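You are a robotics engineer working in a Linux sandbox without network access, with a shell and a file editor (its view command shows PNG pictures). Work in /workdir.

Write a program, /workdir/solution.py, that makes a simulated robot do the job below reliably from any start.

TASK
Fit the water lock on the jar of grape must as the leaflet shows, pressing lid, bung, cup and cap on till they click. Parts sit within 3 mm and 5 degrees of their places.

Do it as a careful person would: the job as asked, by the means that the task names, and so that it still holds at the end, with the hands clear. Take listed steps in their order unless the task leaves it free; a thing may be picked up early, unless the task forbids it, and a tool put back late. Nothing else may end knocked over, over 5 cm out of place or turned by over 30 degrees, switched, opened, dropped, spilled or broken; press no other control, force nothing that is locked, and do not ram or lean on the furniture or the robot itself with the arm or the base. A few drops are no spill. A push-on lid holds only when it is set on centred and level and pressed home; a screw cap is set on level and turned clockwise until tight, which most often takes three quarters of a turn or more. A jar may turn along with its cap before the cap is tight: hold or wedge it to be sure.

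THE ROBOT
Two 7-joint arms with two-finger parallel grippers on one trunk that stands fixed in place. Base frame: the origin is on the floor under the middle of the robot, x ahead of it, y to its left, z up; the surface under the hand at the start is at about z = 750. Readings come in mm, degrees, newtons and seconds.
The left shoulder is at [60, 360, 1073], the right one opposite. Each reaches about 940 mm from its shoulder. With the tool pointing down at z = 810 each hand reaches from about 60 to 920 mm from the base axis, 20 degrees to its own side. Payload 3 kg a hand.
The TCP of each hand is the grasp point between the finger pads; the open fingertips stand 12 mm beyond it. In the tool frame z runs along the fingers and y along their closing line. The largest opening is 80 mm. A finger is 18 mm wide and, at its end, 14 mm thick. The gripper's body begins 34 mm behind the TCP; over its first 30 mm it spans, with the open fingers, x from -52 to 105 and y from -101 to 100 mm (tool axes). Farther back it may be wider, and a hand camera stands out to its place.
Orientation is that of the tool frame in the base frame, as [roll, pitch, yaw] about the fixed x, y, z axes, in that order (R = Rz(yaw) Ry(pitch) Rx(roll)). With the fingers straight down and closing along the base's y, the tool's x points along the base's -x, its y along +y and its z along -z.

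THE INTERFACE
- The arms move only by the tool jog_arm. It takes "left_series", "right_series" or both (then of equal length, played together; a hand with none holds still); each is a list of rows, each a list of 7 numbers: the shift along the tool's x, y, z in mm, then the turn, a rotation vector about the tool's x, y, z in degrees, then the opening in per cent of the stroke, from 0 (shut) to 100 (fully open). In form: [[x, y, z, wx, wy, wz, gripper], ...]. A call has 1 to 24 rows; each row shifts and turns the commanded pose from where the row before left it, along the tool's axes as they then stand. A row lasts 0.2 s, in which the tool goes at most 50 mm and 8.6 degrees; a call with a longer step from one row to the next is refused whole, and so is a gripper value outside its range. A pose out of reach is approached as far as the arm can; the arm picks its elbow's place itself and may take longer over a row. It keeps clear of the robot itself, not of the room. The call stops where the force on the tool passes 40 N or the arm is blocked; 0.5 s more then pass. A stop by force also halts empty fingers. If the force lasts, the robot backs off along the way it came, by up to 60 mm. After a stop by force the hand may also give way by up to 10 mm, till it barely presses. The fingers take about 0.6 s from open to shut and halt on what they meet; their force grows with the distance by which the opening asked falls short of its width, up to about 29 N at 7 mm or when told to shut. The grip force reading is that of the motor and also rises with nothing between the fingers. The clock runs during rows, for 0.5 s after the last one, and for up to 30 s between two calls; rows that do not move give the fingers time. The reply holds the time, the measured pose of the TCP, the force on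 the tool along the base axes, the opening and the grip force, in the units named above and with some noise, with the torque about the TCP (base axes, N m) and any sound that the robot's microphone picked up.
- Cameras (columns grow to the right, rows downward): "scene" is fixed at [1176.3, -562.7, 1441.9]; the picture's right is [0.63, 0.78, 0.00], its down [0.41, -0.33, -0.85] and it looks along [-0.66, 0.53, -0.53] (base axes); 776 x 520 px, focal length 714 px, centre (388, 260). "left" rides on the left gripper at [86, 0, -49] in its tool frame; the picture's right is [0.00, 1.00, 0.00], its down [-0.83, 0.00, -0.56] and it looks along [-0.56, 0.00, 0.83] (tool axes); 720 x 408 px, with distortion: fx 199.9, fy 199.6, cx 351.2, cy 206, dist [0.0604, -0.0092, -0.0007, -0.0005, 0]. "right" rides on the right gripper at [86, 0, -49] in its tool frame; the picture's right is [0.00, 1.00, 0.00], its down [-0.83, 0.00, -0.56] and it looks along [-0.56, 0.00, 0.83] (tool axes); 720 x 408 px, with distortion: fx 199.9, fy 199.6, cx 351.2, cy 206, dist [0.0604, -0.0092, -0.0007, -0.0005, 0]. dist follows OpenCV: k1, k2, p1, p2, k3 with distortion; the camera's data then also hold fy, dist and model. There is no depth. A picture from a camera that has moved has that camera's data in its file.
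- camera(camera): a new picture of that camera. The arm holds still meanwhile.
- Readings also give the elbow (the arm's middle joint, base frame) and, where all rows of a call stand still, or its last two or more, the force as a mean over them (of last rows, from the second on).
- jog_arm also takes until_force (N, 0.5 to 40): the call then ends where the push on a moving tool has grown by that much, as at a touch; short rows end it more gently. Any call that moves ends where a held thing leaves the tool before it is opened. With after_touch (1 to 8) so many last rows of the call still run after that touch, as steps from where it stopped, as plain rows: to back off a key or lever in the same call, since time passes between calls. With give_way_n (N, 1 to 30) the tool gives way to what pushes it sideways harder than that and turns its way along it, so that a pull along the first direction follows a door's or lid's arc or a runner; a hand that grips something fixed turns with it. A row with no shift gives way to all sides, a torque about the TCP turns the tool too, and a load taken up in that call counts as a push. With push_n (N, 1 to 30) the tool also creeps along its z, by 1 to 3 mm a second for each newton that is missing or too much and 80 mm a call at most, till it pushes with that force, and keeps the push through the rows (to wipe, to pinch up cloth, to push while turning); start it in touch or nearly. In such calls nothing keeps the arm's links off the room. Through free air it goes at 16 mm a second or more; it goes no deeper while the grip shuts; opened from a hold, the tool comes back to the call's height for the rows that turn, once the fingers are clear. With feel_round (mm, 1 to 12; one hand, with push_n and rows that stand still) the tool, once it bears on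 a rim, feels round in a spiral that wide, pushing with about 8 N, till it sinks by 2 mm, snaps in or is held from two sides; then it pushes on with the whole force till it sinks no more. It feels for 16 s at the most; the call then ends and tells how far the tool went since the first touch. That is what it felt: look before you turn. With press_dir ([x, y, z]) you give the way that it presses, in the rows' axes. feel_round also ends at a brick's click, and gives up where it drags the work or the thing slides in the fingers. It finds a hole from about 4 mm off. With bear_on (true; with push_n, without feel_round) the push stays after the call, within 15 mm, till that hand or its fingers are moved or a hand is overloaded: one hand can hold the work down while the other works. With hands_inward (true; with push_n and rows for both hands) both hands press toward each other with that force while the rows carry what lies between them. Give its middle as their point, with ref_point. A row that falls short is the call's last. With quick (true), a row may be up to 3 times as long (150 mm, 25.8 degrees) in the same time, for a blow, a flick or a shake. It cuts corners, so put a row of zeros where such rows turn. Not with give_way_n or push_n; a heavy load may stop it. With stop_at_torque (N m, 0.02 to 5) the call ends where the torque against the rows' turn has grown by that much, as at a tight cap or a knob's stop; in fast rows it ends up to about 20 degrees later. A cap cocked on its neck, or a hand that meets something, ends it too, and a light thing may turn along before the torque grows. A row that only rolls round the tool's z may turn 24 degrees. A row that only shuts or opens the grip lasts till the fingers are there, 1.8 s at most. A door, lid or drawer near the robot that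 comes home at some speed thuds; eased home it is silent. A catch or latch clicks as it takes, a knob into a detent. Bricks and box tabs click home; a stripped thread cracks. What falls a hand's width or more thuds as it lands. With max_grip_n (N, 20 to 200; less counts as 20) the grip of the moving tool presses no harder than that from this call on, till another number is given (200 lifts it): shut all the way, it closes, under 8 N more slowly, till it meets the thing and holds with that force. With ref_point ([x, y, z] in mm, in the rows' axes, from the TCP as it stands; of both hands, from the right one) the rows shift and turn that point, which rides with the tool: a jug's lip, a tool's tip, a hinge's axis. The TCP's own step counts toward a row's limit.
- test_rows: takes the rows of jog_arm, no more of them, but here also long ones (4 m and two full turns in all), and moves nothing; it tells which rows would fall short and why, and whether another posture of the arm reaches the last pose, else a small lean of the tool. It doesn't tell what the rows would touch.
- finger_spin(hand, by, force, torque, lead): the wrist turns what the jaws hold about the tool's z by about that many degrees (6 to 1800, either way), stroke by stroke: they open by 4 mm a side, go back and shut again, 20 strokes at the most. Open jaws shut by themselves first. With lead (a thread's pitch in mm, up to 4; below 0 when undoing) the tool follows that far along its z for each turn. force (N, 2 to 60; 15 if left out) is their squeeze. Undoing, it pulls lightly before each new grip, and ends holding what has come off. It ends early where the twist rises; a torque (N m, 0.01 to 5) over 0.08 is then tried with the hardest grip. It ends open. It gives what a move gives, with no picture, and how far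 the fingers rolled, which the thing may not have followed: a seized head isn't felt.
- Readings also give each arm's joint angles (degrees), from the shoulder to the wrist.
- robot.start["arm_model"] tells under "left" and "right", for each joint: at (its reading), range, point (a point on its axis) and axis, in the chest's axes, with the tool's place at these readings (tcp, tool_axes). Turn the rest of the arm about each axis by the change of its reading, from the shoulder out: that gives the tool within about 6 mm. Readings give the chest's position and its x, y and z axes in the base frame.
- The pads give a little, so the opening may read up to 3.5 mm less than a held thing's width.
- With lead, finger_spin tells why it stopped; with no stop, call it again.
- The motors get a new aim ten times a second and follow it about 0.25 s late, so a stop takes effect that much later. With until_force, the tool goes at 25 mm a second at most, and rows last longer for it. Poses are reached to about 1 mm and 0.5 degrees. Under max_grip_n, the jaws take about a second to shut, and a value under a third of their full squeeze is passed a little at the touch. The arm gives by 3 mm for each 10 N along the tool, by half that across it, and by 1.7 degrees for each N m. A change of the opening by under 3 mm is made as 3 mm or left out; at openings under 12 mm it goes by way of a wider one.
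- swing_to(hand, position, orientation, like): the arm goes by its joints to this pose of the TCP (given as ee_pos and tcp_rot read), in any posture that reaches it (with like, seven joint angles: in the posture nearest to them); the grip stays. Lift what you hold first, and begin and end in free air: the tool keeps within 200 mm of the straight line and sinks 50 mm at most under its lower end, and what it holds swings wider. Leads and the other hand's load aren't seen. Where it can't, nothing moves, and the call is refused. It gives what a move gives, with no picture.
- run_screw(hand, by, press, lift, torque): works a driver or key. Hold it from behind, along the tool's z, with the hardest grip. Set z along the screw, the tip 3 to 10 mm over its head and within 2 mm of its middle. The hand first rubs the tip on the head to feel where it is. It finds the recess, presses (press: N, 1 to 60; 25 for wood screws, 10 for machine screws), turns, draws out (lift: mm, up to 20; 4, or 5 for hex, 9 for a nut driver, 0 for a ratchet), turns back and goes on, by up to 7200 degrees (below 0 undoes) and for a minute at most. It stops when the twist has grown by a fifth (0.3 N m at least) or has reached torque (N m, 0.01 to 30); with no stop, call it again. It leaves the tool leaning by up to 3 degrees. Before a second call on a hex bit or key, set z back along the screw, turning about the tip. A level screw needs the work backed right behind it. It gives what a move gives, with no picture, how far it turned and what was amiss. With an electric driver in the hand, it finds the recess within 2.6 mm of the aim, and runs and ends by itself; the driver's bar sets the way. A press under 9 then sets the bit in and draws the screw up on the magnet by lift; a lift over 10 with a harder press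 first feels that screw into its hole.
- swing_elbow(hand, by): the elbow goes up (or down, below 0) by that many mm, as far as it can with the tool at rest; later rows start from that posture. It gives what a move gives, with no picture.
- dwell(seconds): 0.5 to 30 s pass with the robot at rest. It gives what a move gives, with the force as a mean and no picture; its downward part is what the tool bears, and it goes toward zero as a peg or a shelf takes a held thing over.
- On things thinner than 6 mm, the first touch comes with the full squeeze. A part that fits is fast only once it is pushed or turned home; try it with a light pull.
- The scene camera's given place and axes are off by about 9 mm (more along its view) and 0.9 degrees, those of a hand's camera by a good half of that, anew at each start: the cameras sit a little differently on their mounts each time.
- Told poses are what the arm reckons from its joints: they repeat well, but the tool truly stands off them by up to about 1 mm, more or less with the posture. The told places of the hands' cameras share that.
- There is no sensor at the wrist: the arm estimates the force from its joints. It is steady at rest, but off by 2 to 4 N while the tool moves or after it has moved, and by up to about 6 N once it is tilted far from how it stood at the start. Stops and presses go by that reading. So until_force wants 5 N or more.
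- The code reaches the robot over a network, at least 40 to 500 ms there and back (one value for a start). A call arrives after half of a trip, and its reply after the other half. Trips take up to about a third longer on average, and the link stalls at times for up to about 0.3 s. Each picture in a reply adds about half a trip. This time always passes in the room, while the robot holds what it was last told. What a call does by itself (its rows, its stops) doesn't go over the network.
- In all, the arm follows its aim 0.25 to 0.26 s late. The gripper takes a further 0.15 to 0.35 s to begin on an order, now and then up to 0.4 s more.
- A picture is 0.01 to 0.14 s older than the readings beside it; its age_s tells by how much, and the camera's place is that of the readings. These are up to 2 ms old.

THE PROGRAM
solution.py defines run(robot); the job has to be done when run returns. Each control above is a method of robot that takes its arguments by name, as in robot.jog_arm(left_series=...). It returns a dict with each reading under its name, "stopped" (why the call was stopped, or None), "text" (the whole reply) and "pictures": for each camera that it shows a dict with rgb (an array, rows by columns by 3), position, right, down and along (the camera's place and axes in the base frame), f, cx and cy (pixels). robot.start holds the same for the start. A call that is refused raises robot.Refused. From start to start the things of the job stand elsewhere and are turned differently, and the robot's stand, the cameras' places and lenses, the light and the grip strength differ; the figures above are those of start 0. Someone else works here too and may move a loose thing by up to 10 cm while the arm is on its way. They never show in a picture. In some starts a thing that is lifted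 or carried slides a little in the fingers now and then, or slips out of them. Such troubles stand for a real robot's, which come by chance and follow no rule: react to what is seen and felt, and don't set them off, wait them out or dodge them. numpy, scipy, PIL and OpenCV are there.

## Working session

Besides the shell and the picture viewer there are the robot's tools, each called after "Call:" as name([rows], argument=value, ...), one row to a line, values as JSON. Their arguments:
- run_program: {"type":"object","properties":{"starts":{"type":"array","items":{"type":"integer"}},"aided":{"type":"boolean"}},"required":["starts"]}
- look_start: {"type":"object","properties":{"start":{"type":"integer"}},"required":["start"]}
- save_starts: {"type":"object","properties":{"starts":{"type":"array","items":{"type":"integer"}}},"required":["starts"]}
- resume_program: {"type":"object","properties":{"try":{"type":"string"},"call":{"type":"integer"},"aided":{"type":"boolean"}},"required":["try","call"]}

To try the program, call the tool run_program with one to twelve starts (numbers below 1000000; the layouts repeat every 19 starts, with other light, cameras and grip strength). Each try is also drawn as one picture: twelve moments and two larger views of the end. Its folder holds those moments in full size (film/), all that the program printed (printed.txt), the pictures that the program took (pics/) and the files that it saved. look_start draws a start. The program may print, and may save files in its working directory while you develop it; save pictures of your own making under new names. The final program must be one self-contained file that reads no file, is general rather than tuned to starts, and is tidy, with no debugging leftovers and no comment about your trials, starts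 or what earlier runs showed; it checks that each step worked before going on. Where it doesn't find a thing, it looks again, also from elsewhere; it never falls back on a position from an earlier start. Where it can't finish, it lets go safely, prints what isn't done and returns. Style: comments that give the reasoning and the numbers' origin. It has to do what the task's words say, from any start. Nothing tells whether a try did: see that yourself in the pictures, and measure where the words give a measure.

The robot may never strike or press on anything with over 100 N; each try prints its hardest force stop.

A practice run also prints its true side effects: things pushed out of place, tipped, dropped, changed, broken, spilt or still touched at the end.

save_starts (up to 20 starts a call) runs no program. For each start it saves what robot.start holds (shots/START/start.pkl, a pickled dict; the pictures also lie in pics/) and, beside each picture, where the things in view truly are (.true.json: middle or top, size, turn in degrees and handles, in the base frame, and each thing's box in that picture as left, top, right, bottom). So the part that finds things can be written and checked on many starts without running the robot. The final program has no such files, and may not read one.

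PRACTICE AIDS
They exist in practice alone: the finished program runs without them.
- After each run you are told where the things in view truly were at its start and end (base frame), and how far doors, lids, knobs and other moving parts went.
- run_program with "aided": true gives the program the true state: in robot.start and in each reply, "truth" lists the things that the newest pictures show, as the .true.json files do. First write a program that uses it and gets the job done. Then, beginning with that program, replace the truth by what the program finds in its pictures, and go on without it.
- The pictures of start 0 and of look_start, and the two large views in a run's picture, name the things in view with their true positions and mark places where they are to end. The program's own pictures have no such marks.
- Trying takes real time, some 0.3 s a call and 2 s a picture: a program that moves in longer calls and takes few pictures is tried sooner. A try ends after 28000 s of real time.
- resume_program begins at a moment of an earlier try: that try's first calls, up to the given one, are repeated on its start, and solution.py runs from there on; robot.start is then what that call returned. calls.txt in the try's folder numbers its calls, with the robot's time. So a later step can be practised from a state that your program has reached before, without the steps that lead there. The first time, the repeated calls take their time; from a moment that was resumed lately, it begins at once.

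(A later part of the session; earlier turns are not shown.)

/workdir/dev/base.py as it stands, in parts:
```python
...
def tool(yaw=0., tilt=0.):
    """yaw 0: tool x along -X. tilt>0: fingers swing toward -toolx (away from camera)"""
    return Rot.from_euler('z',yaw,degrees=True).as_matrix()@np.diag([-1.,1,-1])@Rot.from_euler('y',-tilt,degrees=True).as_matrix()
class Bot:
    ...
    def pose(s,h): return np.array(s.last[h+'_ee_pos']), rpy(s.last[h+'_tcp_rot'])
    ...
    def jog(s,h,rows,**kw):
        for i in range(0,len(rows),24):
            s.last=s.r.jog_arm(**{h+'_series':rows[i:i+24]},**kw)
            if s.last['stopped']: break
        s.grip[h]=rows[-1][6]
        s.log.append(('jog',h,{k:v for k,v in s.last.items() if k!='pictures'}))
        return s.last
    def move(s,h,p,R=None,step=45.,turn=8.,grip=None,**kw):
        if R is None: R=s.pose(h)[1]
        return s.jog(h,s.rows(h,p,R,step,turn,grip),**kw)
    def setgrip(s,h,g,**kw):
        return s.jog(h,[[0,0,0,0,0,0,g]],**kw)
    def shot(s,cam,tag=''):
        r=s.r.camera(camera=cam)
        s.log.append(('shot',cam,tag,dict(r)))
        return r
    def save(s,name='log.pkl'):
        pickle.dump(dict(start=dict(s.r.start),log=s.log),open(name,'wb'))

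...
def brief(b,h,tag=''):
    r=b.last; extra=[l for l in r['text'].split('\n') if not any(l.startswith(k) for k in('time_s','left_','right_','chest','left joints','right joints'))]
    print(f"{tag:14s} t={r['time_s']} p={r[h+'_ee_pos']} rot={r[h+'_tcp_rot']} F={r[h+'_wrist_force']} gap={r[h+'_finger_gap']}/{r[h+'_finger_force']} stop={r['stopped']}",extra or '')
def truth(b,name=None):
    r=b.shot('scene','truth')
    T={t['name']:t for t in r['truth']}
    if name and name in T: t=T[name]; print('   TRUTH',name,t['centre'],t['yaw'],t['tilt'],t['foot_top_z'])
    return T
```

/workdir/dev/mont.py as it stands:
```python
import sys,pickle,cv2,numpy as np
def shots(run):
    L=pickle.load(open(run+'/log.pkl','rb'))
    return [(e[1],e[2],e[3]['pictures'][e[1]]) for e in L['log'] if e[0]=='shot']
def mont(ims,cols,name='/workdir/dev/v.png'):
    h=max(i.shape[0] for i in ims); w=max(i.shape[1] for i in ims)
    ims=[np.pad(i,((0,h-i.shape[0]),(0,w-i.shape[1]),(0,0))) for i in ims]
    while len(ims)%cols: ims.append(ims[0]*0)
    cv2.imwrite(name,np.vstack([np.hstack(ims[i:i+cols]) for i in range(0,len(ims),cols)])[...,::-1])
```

View /workdir/dev/v.png

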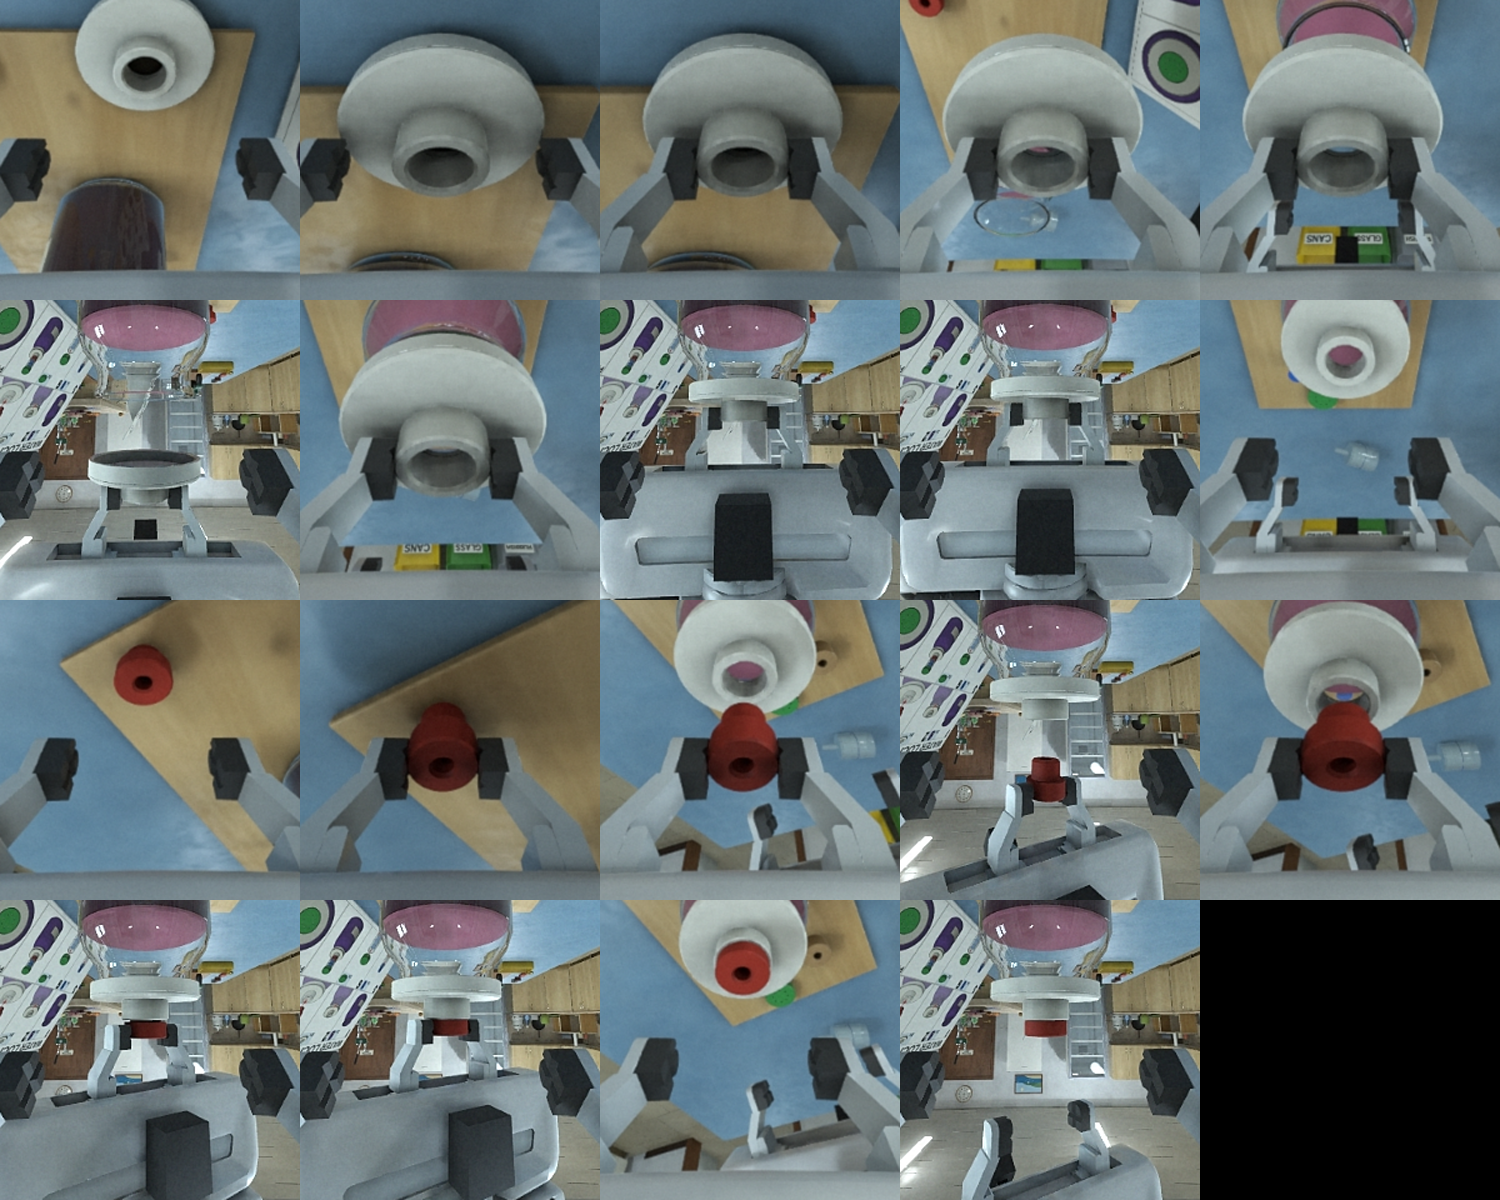

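```bash
cd /workdir; cat > solution.py <<'EOF'
import sys, os, time
sys.path.insert(0,'/workdir/dev')
from base import *
def run(robot):
    b=Bot(robot); b.last=robot.dwell(seconds=0.5)
    b.grip={'left':100,'right':100}
    T={k:np.array(v['centre']) for k,v in truth(b).items()}
    T['water lock cup']=np.array([606,291,771.])
    jar=np.array([621,-24.3,840])
    def go(h,p,R=None):
        b.move(h,p,R); b.move(h,p,R)
    def at(p,z): return np.array([p[0],p[1],z])
    def press(h,name,d=None):
        b.move(h,b.pose(h)[0]-[0,0,40],step=2,until_force=6); brief(b,h,'touch'); truth(b,name); b.shot('right','touch')
        for f in (6,10,14,18,22,26,30):
            b.jog(h,[[0,0,0,0,0,0,b.grip[h]]]*4,push_n=f,press_dir=[float(v) for v in b.pose(h)[1].T@[0,0,-1]]); brief(b,h,f'push {f}')
            if 'snap' in b.last['text']: break
        truth(b,name); b.shot('right','pressed')
    go('right',at(jar,1100)+[0,-250,0],tool(90,0))
    go('right',at(jar,1000)+[0,-120,0],tool(90,45))
    h='left'
    a=np.array([np.cos(np.radians(157)),np.sin(np.radians(157)),0])
    g=T['water lock cup']+a*12.5+[0,0,2]
    go(h,at(jar,1000)+[0,300,0]); go(h,at(g,950),tool(0,0)); go(h,at(g,900),tool(80,0)); R=tool(157,-40); go(h,at(g,900),R); b.shot(h,'cup')
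    go(h,g-R[:,2]*50,R); b.shot(h,'cup'); go(h,g,R); b.shot(h,'cup'); b.setgrip(h,0); b.setgrip(h,0); brief(b,h,'grip'); b.shot(h,'cup')
    go(h,at(g,950),R); go(h,at(g,1000),tool(80,0)); R=tool(-20,50); go(h,at(g,1040),R); b.shot(h,'cup')
    go(h,at(jar,1040),R); b.shot(h,'cup'); b.shot('right','cup'); truth(b,'water lock cup')
    go(h,at(jar,1015),R); b.shot(h,'cup'); b.shot('right','cup'); truth(b,'water lock cup')
    press(h,'water lock cup'); b.shot(h,'cup')
    b.setgrip(h,100); go(h,b.pose(h)[0]-R[:,2]*80,R); truth(b,'water lock cup'); b.shot(h,'cup'); b.shot('right','cup')
    R=tool(0); go(h,at(jar,1080),R);  b.shot(h,'cup')
    bell=T['water lock bell']; R=tool(-130)
    go(h,at(bell,1080),R); go(h,at(bell,860),R); b.shot(h,'bell'); go(h,at(bell,802),R); b.setgrip(h,0); b.setgrip(h,0); brief(b,h,'grip'); b.shot(h,'bell')
    go(h,at(bell,1080),R); R=tool(-20); go(h,at(jar,1080),R); b.shot(h,'bell'); b.shot('right','bell')
    go(h,at(jar,1060),R); b.shot(h,'bell'); b.move(h,at(jar,1000),step=2,until_force=6); brief(b,h,'touch'); truth(b,'water lock bell'); b.shot(h,'bell'); b.shot('right','bell')
    b.setgrip(h,50); b.setgrip(h,50); brief(b,h,'open'); truth(b,'water lock bell'); go(h,at(jar,1070),R); b.shot(h,'bell'); b.shot('right','bell')
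    b.setgrip(h,100)
    cap=T['vented cap']; R=tool(-130)
    go(h,at(cap,1080),R); go(h,at(cap,840),R); b.shot(h,'cap'); go(h,at(cap,774),R); b.setgrip(h,0); b.setgrip(h,0); brief(b,h,'grip'); b.shot(h,'cap')
    go(h,at(cap,1080),R); R=tool(-20); go(h,at(jar,1060),R); b.shot(h,'cap'); b.shot('right','cap')
    go(h,at(jar,1040),R); b.shot(h,'cap')
    press(h,'vented cap')
    b.setgrip(h,100); go(h,at(jar,1070),R); b.shot(h,'cap'); b.shot('right','cap')
    go(h,[500,400,1100],tool(0)); b.shot('scene','end')
    b.save()
EOF
```

```text
(no output)
```

Call:
resume_program(try="004_start15", call=80, aided=true)

```text
start 15: the program ran to its end; ended at 284 s after 131 calls; force stops 3, the hardest at 47 N; side effects: none; picture: runs/005_start15/film.png
truly, at the start (base frame, mm): water lock bell middle [689.0, 88.0, 778.0], turned 29.0 degrees; collared lid middle [583.0, -221.0, 772.0], turned 151.0 degrees; rubber bung middle [719.0, -210.0, 771.0], turned 5.0 degrees; water lock cup middle [606.0, 291.0, 771.0], turned -113.0 degrees; vented cap middle [659.0, 151.0, 765.0], turned 71.0 degrees; water lock leaflet middle [382.0, -298.0, 883.0], turned 94.0 degrees; jar of grape must middle [620.0, -25.0, 840.0], turned 90.0 degrees; wine board middle [640.0, -25.0, 768.0], turned 90.0 degrees
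truly, at the end (base frame, mm): water lock bell middle [619.0, 79.0, 778.0], turned 26.0 degrees; collared lid middle [622.0, -25.0, 928.0], turned 152.0 degrees; rubber bung middle [661.0, 154.0, 785.0], turned -113.0 degrees; water lock cup middle [661.0, 154.0, 813.0], turned -30.0 degrees; vented cap middle [660.0, 151.0, 765.0], turned 71.0 degrees; jar of grape must middle [622.0, -25.0, 840.0], turned 90.0 degrees; wine board middle [641.0, -25.0, 768.0], turned 90.0 degrees; water lock leaflet middle [382.0, -298.0, 883.0], turned 94.0 degrees
 so far: 2', "stopped in row 7 (left hand): the force on the tool changed by as much as was asked; the commanded pose now lies on the row's line, as far along as the tool got"]
   TRUTH water lock bell [618.0, 79.0, 778.0] 26.0 0 [758.0, 798.0]
open           t=218.1 p=[621.4, -24.6, 1006.0] rot=[-179.9, 0.0, 160.0] F=[0.4, 0.4, 2.2] gap=7.0/0.1 stop=None ['hardest press of base, trunk or arm so far: 34 N', 'stops so far: 2']
   TRUTH water lock bell [618.0, 79.0, 778.0] 26.0 0 [758.0, 798.0]
grip           t=243.8 p=[663.1, 152.3, 848.5] rot=[-179.8, 0.1, 50.6] F=[-1.2, -1.5, 3.0] gap=0.0/15.7 stop=None ['hardest press of base, trunk or arm so far: 34 N', 'stops so far: 5, the hardest at 47 N']
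touch          t=260.3 p=[620.6, -24.8, 999.1] rot=[-180.0, 0.0, 160.0] F=[-0.5, -0.3, -0.7] gap=0.0/16.0 stop=None ['hardest press of base, trunk or arm so far: 34 N', 'stops so far: 5, the hardest at 47 N']
   TRUTH vented cap [660.0, 152.0, 765.0] 71.0 0 [758.0, 772.0]
push 6         t=262.8 p=[621.4, -24.8, 988.5] rot=[-180.0, 0.0, 160.0] F=[-0.3, -0.6, -0.6] gap=0.0/15.6 stop=None ['hardest press of base, trunk or arm so far: 34 N', 'stops so far: 5, the hardest at 47 N']
push 10        t=264.4 p=[621.2, -24.8, 970.6] rot=[-180.0, 0.0, 160.0] F=[0.0, -0.4, -0.8] gap=0.0/15.8 stop=None ['hardest press of base, trunk or arm so far: 34 N', 'stops so far: 5, the hardest at 47 N']
push 14        t=266.1 p=[621.0, -25.1, 954.4] rot=[-179.9, 0.2, 160.1] F=[-1.4, -0.3, 12.0] gap=0.0/15.9 stop=None ['hardest press of base, trunk or arm so far: 34 N', 'stops so far: 5, the hardest at 47 N']
push 18        t=267.6 p=[621.1, -25.1, 954.4] rot=[-179.9, 0.2, 160.0] F=[-3.0, 0.6, 19.0] gap=0.0/16.3 stop=None ['hardest press of base, trunk or arm so far: 34 N', 'stops so far: 5, the hardest at 47 N']
push 22        t=269.2 p=[621.5, -25.1, 954.4] rot=[-179.9, 0.2, 160.0] F=[-4.1, 1.0, 20.9] gap=0.0/16.0 stop=None ['hardest press of base, trunk or arm so far: 34 N', 'stops so far: 5, the hardest at 47 N']
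push 26        t=270.9 p=[621.5, -25.1, 954.2] rot=[-179.9, 0.3, 160.0] F=[-5.3, 1.7, 26.3] gap=0.0/15.3 stop=None ['hardest press of base, trunk or arm so far: 34 N', 'stops so far: 5, the hardest at 47 N']
push 30        t=272.5 p=[621.7, -25.2, 954.2] rot=[-179.9, 0.3, 160.0] F=[-6.2, 2.3, 29.8] gap=0.0/16.1 stop=None ['hardest press of base, trunk or arm so far: 34 N', 'stops so far: 5, the hardest at 47 N']
   TRUTH vented cap [660.0, 152.0, 765.0] 71.0 0 [758.0, 772.0]
```

```bash
cd /workdir; grep -v dict_keys runs/005_start15/printed.txt | head -24 | sed "s/the force on the tool changed.*as the tool got//" | cut -c1-260; python3 -c "
import sys; sys.path.insert(0,'dev')
from mont import *
S=[s for s in shots('runs/005_start15') if s[0]!='scene'][:20]
print([(i,s[0],s[1]) for i,s in enumerate(S)])
ims=[cv2.resize(s[2]['rgb'][130:390,221:481],None,fx=1.1,fy=1.1,interpolation=cv2.INTER_CUBIC) for s in S]
mont(ims,5)
"
```

```text
grip           t=134.6 p=[594.4, 296.3, 772.7] rot=[-179.9, -39.9, -23.0] F=[-3.3, -2.6, -0.8] gap=41.3/31.0 stop=None 
   TRUTH water lock cup [623.0, -24.0, 1027.0] 90.0 0 [987.0, 1068.0]
   TRUTH water lock cup [623.0, -26.0, 1003.0] 90.0 0 [963.0, 1044.0]
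touch          t=158.0 p=[620.9, -24.9, 1005.8] rot=[-179.5, 50.0, 160.5] F=[-2.7, -1.7, -0.8] gap=41.3/31.5 stop=stopped in row 8 (left hand): "]
   TRUTH water lock cup [623.0, -26.0, 994.0] 90.0 0 [953.0, 1034.0]
push 6         t=160.6 p=[620.7, -25.1, 1005.0] rot=[-179.6, 50.0, 160.5] F=[-4.9, 0.4, 5.4] gap=41.3/31.5 stop=None 
push 10        t=162.2 p=[620.4, -24.4, 1004.5] rot=[-179.5, 50.1, 160.5] F=[-5.5, 1.2, 9.4] gap=41.3/31.8 stop=None 
push 14        t=163.8 p=[620.6, -24.2, 984.3] rot=[-179.7, 49.9, 160.3] F=[-4.1, -0.4, -0.2] gap=41.3/31.7 stop=None 
push 18        t=165.3 p=[620.3, -23.9, 981.3] rot=[-179.5, 50.3, 160.6] F=[-6.4, 2.0, 15.8] gap=41.3/31.4 stop=None ['heard: snap']
   TRUTH water lock cup [622.0, -25.0, 969.0] 90.0 0 [928.0, 1010.0]
   TRUTH water lock cup [622.0, -25.0, 969.0] 90.0 0 [929.0, 1010.0]
grip           t=190.3 p=[692.5, 86.6, 816.8] rot=[179.4, 0.1, 50.3] F=[0.7, -0.4, 0.5] gap=0.0/24.8 stop=None ['hardest press of base, trunk or arm so far: 34 N', 'stops so far: 2']
touch          t=209.9 p=[621.5, -24.6, 1006.0] rot=[-179.9, 0.0, 160.0] F=[0.6, 0.2, 2.7] gap=0.0/24.8 stop=stopped in row 7 (left hand): "]
   TRUTH water lock bell [618.0, 79.0, 778.0] 26.0 0 [758.0, 798.0]
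open           t=218.1 p=[621.4, -24.6, 1006.0] rot=[-179.9, 0.0, 160.0] F=[0.4, 0.4, 2.2] gap=7.0/0.1 stop=None ['hardest press of base, trunk or arm so far: 34 N', 'stops so far: 2']
   TRUTH water lock bell [618.0, 79.0, 778.0] 26.0 0 [758.0, 798.0]
grip           t=243.8 p=[663.1, 152.3, 848.5] rot=[-179.8, 0.1, 50.6] F=[-1.2, -1.5, 3.0] gap=0.0/15.7 stop=None ['hardest press of base, trunk or arm so far: 34 N', 'stops so far: 5, the hardest at 47 N']
touch          t=260.3 p=[620.6, -24.8, 999.1] rot=[-180.0, 0.0, 160.0] F=[-0.5, -0.3, -0.7] gap=0.0/16.0 stop=None ['hardest press of base, trunk or arm so far: 34 N', 'stops so far: 5, the hardest at 47 N']
   TRUTH vented cap [660.0, 152.0, 765.0] 71.0 0 [758.0, 772.0]
push 6         t=262.8 p=[621.4, -24.8, 988.5] rot=[-180.0, 0.0, 160.0] F=[-0.3, -0.6, -0.6] gap=0.0/15.6 stop=None ['hardest press of base, trunk or arm so far: 34 N', 'stops so far: 5, the hardest at 47 N']
push 10        t=264.4 p=[621.2, -24.8, 970.6] rot=[-180.0, 0.0, 160.0] F=[0.0, -0.4, -0.8] gap=0.0/15.8 stop=None ['hardest press of base, trunk or arm so far: 34 N', 'stops so far: 5, the hardest at 47 N']
push 14        t=266.1 p=[621.0, -25.1, 954.4] rot=[-179.9, 0.2, 160.1] F=[-1.4, -0.3, 12.0] gap=0.0/15.9 stop=None ['hardest press of base, trunk or arm so far: 34 N', 'stops so far: 5, the hardest at 47 N']
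push 18        t=267.6 p=[621.1, -25.1, 954.4] rot=[-179.9, 0.2, 160.0] F=[-3.0, 0.6, 19.0] gap=0.0/16.3 stop=None ['hardest press of base, trunk or arm so far: 34 N', 'stops so far: 5, the hardest at 47 N']
push 22        t=269.2 p=[621.5, -25.1, 954.4] rot=[-179.9, 0.2, 160.0] F=[-4.1, 1.0, 20.9] gap=0.0/16.0 stop=None ['hardest press of base, trunk or arm so far: 34 N', 'stops so far: 5, the hardest at 47 N']
[(0, 'left', 'cup'), (1, 'left', 'cup'), (2, 'left', 'cup'), (3, 'left', 'cup'), (4, 'left', 'cup'), (5, 'left', 'cup'), (6, 'right', 'cup'), (7, 'left', 'cup'), (8, 'right', 'cup'), (9, 'right', 'touch'), (10, 'right', 'pressed'), (11, 'left', 'cup'), (12, 'left', 'cup'), (13, 'right', 'cup'), (14, 'left', 'cup'), (15, 'left', 'bell'), (16, 'left', 'bell'), (17, 'left', 'bell'), (18, 'right', 'bell'), (19, 'left', 'bell')]
```

View /workdir/dev/v.png

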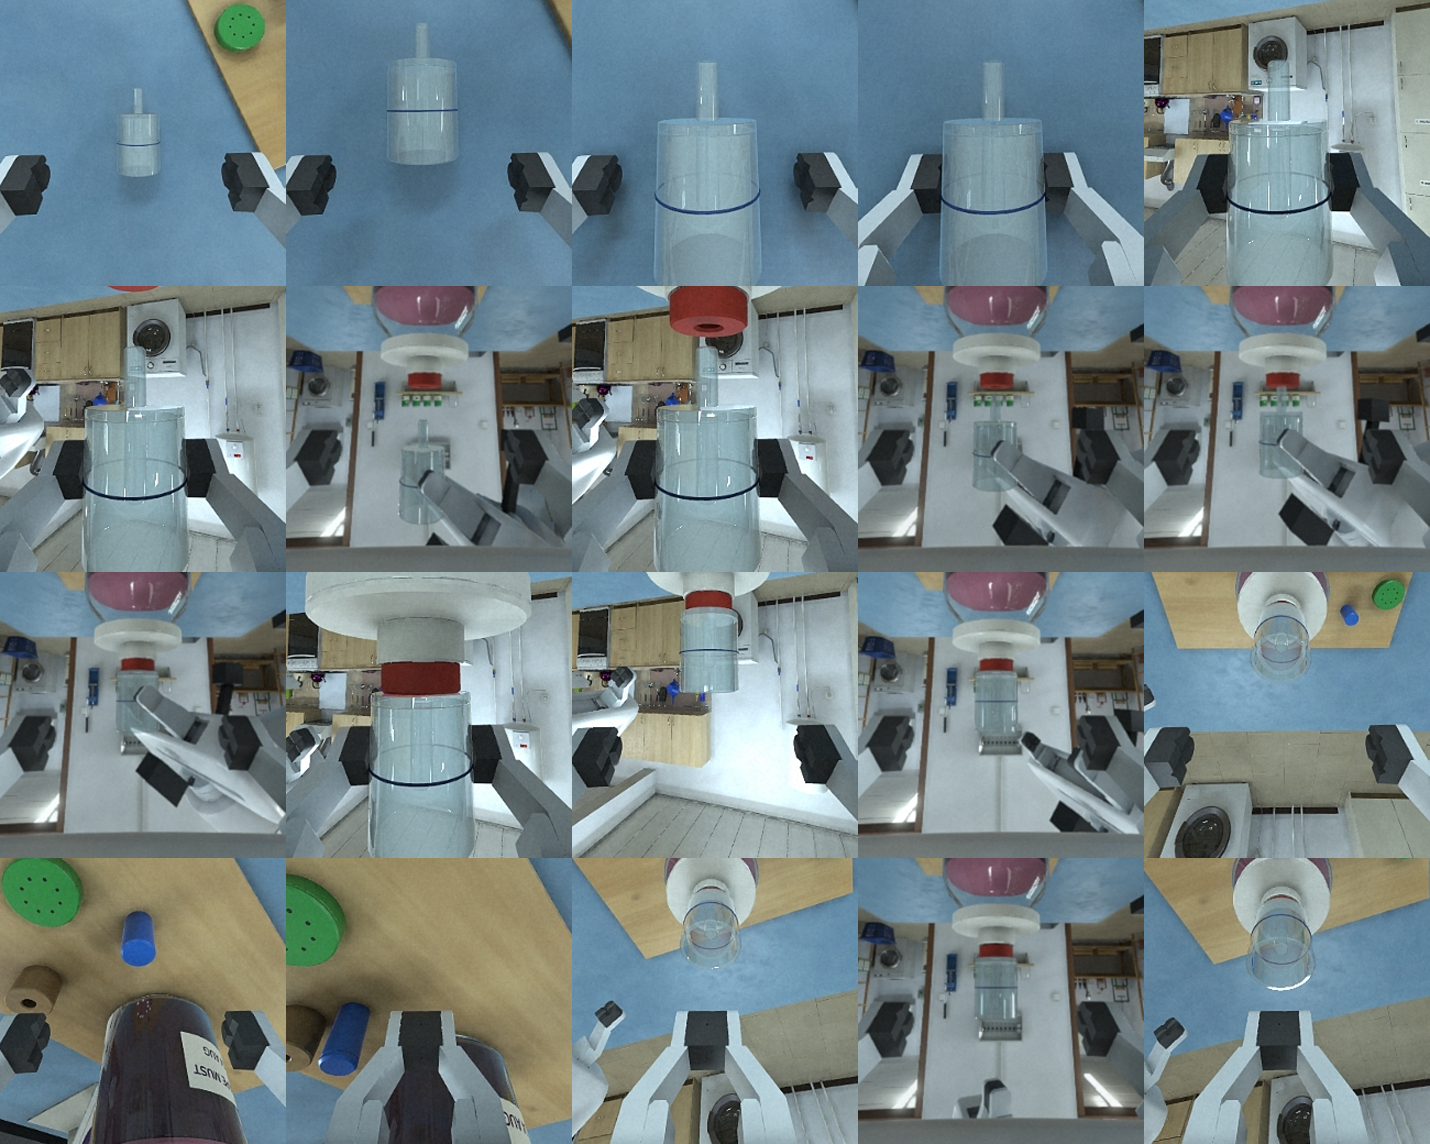

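```bash
cd /workdir
awk '$1>=112 && $1<=150' runs/005_start15/calls.txt | tr '\n' ';'
cat > solution.py <<'EOF'
import sys, os, time
sys.path.insert(0,'/workdir/dev')
from base import *
def run(robot):
    b=Bot(robot); b.last=robot.dwell(seconds=0.5)
    b.grip={'left':100,'right':100}
    brief(b,'left','begin')
    T={k:np.array(v['centre']) for k,v in truth(b).items()}
    jar=np.array([621.7,-24.7,840])
    def go(h,p,R=None):
        b.move(h,p,R); b.move(h,p,R)
    def at(p,z): return np.array([p[0],p[1],z])
    def press(h,name,d=None):
        b.move(h,b.pose(h)[0]-[0,0,40],step=2,until_force=6); brief(b,h,'touch'); truth(b,name); b.shot('right','touch')
        for f in (6,10,14,18,22,26,30):
            b.jog(h,[[0,0,0,0,0,0,b.grip[h]]]*4,push_n=f,press_dir=[float(v) for v in b.pose(h)[1].T@[0,0,-1]]); brief(b,h,f'push {f}')
            if 'snap' in b.last['text']: break
        truth(b,name); b.shot('right','pressed')
    h='left'
    cap=T['vented cap']
    def fetch(name,z,R):
        for k in range(3):
            p=np.array(truth(b)[name]['centre'])
            go(h,at(p,b.pose(h)[0][2]),R)
            for zz in (900,860,840,820,z):
                go(h,at(p,zz),R); q=np.array(truth(b)[name]['centre'])
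                if np.linalg.norm(q-p)>4: print('moved at',zz,p,q); break
            else: break
            go(h,at(p,1080),R)
        b.setgrip(h,0); b.setgrip(h,0); brief(b,h,'grip'); b.shot(h,name); go(h,at(p,1080),R)
    go(h,at(jar,1080),tool(0))
    fetch('water lock bell',802,tool(-90))
    R=tool(-20); go(h,at(jar,1080),R); b.shot(h,'bell'); b.shot('right','bell')
    go(h,at(jar,1060),R); b.shot(h,'bell'); b.move(h,at(jar,1000),step=2,until_force=6); brief(b,h,'touch'); truth(b,'water lock bell'); b.shot(h,'bell'); b.shot('right','bell')
    go(h,b.pose(h)[0]+[0,0,2],R)
    b.setgrip(h,50); b.setgrip(h,50); brief(b,h,'open'); truth(b,'water lock bell'); go(h,at(jar,1070),R); b.shot(h,'bell'); b.shot('right','bell')
    b.setgrip(h,100)
    fetch('vented cap',774,tool(-90))
    R=tool(-20); go(h,at(jar,1060),R); b.shot(h,'cap'); b.shot('right','cap')
    go(h,at(jar,1040),R); b.shot(h,'cap')
    press(h,'vented cap')
    b.setgrip(h,100); go(h,at(jar,1070),R); b.shot(h,'cap'); b.shot('right','cap')
    go(h,[500,400,1100],tool(0)); b.shot('scene','end')
    b.save()
EOF
```

```text
112 149.7 s jog_arm;113 150.7 s jog_arm;114 151.0 s camera;115 151.5 s camera;116 151.9 s camera;117 153.2 s jog_arm;118 154.3 s jog_arm;119 154.6 s camera;120 155.0 s camera;121 155.5 s camera;122 158.0 s jog_arm;123 158.3 s camera;124 158.8 s camera;125 160.6 s jog_arm;126 162.2 s jog_arm;127 163.8 s jog_arm;128 165.3 s jog_arm;129 165.7 s camera;130 166.1 s camera;131 166.6 s camera;132 169.0 s jog_arm;133 170.2 s jog_arm;134 171.2 s jog_arm;135 171.5 s camera;136 172.0 s camera;137 172.4 s camera;138 174.9 s jog_arm;139 175.9 s jog_arm;140 176.2 s camera;141 180.7 s jog_arm;142 181.7 s jog_arm;143 183.5 s jog_arm;144 184.5 s jog_arm;145 184.8 s camera;146 186.2 s jog_arm;147 187.5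 s jog_arm;148 189.3 s jog_arm;149 190.3 s jog_arm;150 190.6 s camera;
```

Call:
resume_program(try="005_start15", call=140, aided=true)

```text
start 15: the program ran to its end; ended at 302 s after 111 calls; force stops 0; side effects: none; picture: runs/006_start15/film.png
truly, at the start (base frame, mm): water lock bell middle [689.0, 88.0, 778.0], turned 29.0 degrees; collared lid middle [583.0, -221.0, 772.0], turned 151.0 degrees; rubber bung middle [719.0, -210.0, 771.0], turned 5.0 degrees; water lock cup middle [606.0, 291.0, 771.0], turned -113.0 degrees; vented cap middle [659.0, 151.0, 765.0], turned 71.0 degrees; water lock leaflet middle [382.0, -298.0, 883.0], turned 94.0 degrees; jar of grape must middle [620.0, -25.0, 840.0], turned 90.0 degrees; wine board middle [640.0, -25.0, 768.0], turned 90.0 degrees
truly, at the end (base frame, mm): water lock bell middle [623.0, -25.0, 978.0], turned 97.0 degrees; collared lid middle [621.0, -28.0, 928.0], turned 153.0 degrees; rubber bung middle [621.0, -28.0, 941.0], turned 8.0 degrees; water lock cup middle [621.0, -28.0, 969.0], turned 92.0 degrees; vented cap middle [621.0, -28.0, 1006.0], turned 143.0 degrees; jar of grape must middle [621.0, -28.0, 840.0], turned 92.0 degrees; wine board middle [641.0, -25.0, 768.0], turned 90.0 degrees; water lock leaflet middle [382.0, -298.0, 883.0], turned 94.0 degrees
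begin          t=177.7 p=[621.0, -24.3, 1079.9] rot=[-179.9, -0.3, -179.7] F=[0.7, -0.6, -0.3] gap=80.0/0.0 stop=None 
moved at 840 [690.  88. 778.] [619.  80. 778.]
grip           t=214.9 p=[619.2, 79.7, 801.9] rot=[-180.0, 0.1, 89.8] F=[1.5, 8.4, 4.1] gap=21.9/33.3 stop=None 
touch          t=231.1 p=[621.8, -25.1, 1021.9] rot=[179.9, 0.1, 160.1] F=[0.3, -1.6, 1.0] gap=21.9/32.9 stop=stopped in row 23 (left hand): the force on the tool changed by as much as was asked; the commanded pose now lies on the row's line, as far along as the tool got ["stopped in row 23 (left hand): the force on the tool changed by as much as was asked; the commanded pose now lies on the row's line, as far along as the tool got"]
   TRUTH water lock bell [622.0, -25.0, 998.0] 97.0 0 [978.0, 1018.0]
open           t=236.8 p=[621.8, -24.9, 1024.3] rot=[179.8, 0.1, 160.1] F=[0.2, -1.4, 0.2] gap=39.8/0.1 stop=None 
   TRUTH water lock bell [622.0, -25.0, 979.0] 97.0 0 [959.0, 999.0]
grip           t=264.7 p=[660.4, 150.9, 773.4] rot=[-180.0, 0.0, 90.2] F=[0.5, 0.0, -0.9] gap=47.5/32.9 stop=None 
touch          t=278.3 p=[621.2, -25.2, 1024.8] rot=[179.9, 0.1, 159.7] F=[0.9, 0.5, -0.5] gap=47.5/32.8 stop=stopped in row 11 (left hand): the force on the tool changed by as much as was asked; the commanded pose now lies on the row's line, as far along as the tool got ["stopped in row 11 (left hand): the force on the tool changed by as much as was asked; the commanded pose now lies on the row's line, as far along as the tool got"]
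   TRUTH vented cap [622.0, -25.0, 1017.0] 141.0 0 [1009.0, 1024.0]
push 6         t=280.8 p=[621.5, -25.5, 1024.5] rot=[-179.8, 0.3, 159.7] F=[-0.1, 1.0, 6.1] gap=47.5/32.9 stop=None 
push 10        t=282.4 p=[622.0, -25.4, 1024.4] rot=[-179.6, 0.4, 159.6] F=[-0.8, 1.5, 9.4] gap=47.5/32.9 stop=None 
push 14        t=284.0 p=[622.1, -25.6, 1023.5] rot=[-179.5, 0.5, 159.7] F=[-0.1, 0.5, 12.6] gap=47.5/32.5 stop=None 
push 18        t=285.6 p=[622.2, -25.6, 1021.7] rot=[-179.3, 0.6, 159.6] F=[-0.8, 1.0, 16.9] gap=47.7/33.4 stop=None 
push 22        t=287.2 p=[622.3, -26.2, 1017.9] rot=[-179.3, 0.8, 159.7] F=[-0.6, -0.8, 18.1] gap=48.2/33.4 stop=None 
push 26        t=288.8 p=[621.7, -27.7, 1006.6] rot=[-179.7, 0.7, 159.5] F=[-3.4, -3.1, 20.6] gap=47.5/32.7 stop=None ['heard: snap, pop']
   TRUTH vented cap [622.0, -28.0, 1005.0] 143.0 0 [998.0, 1013.0]
```

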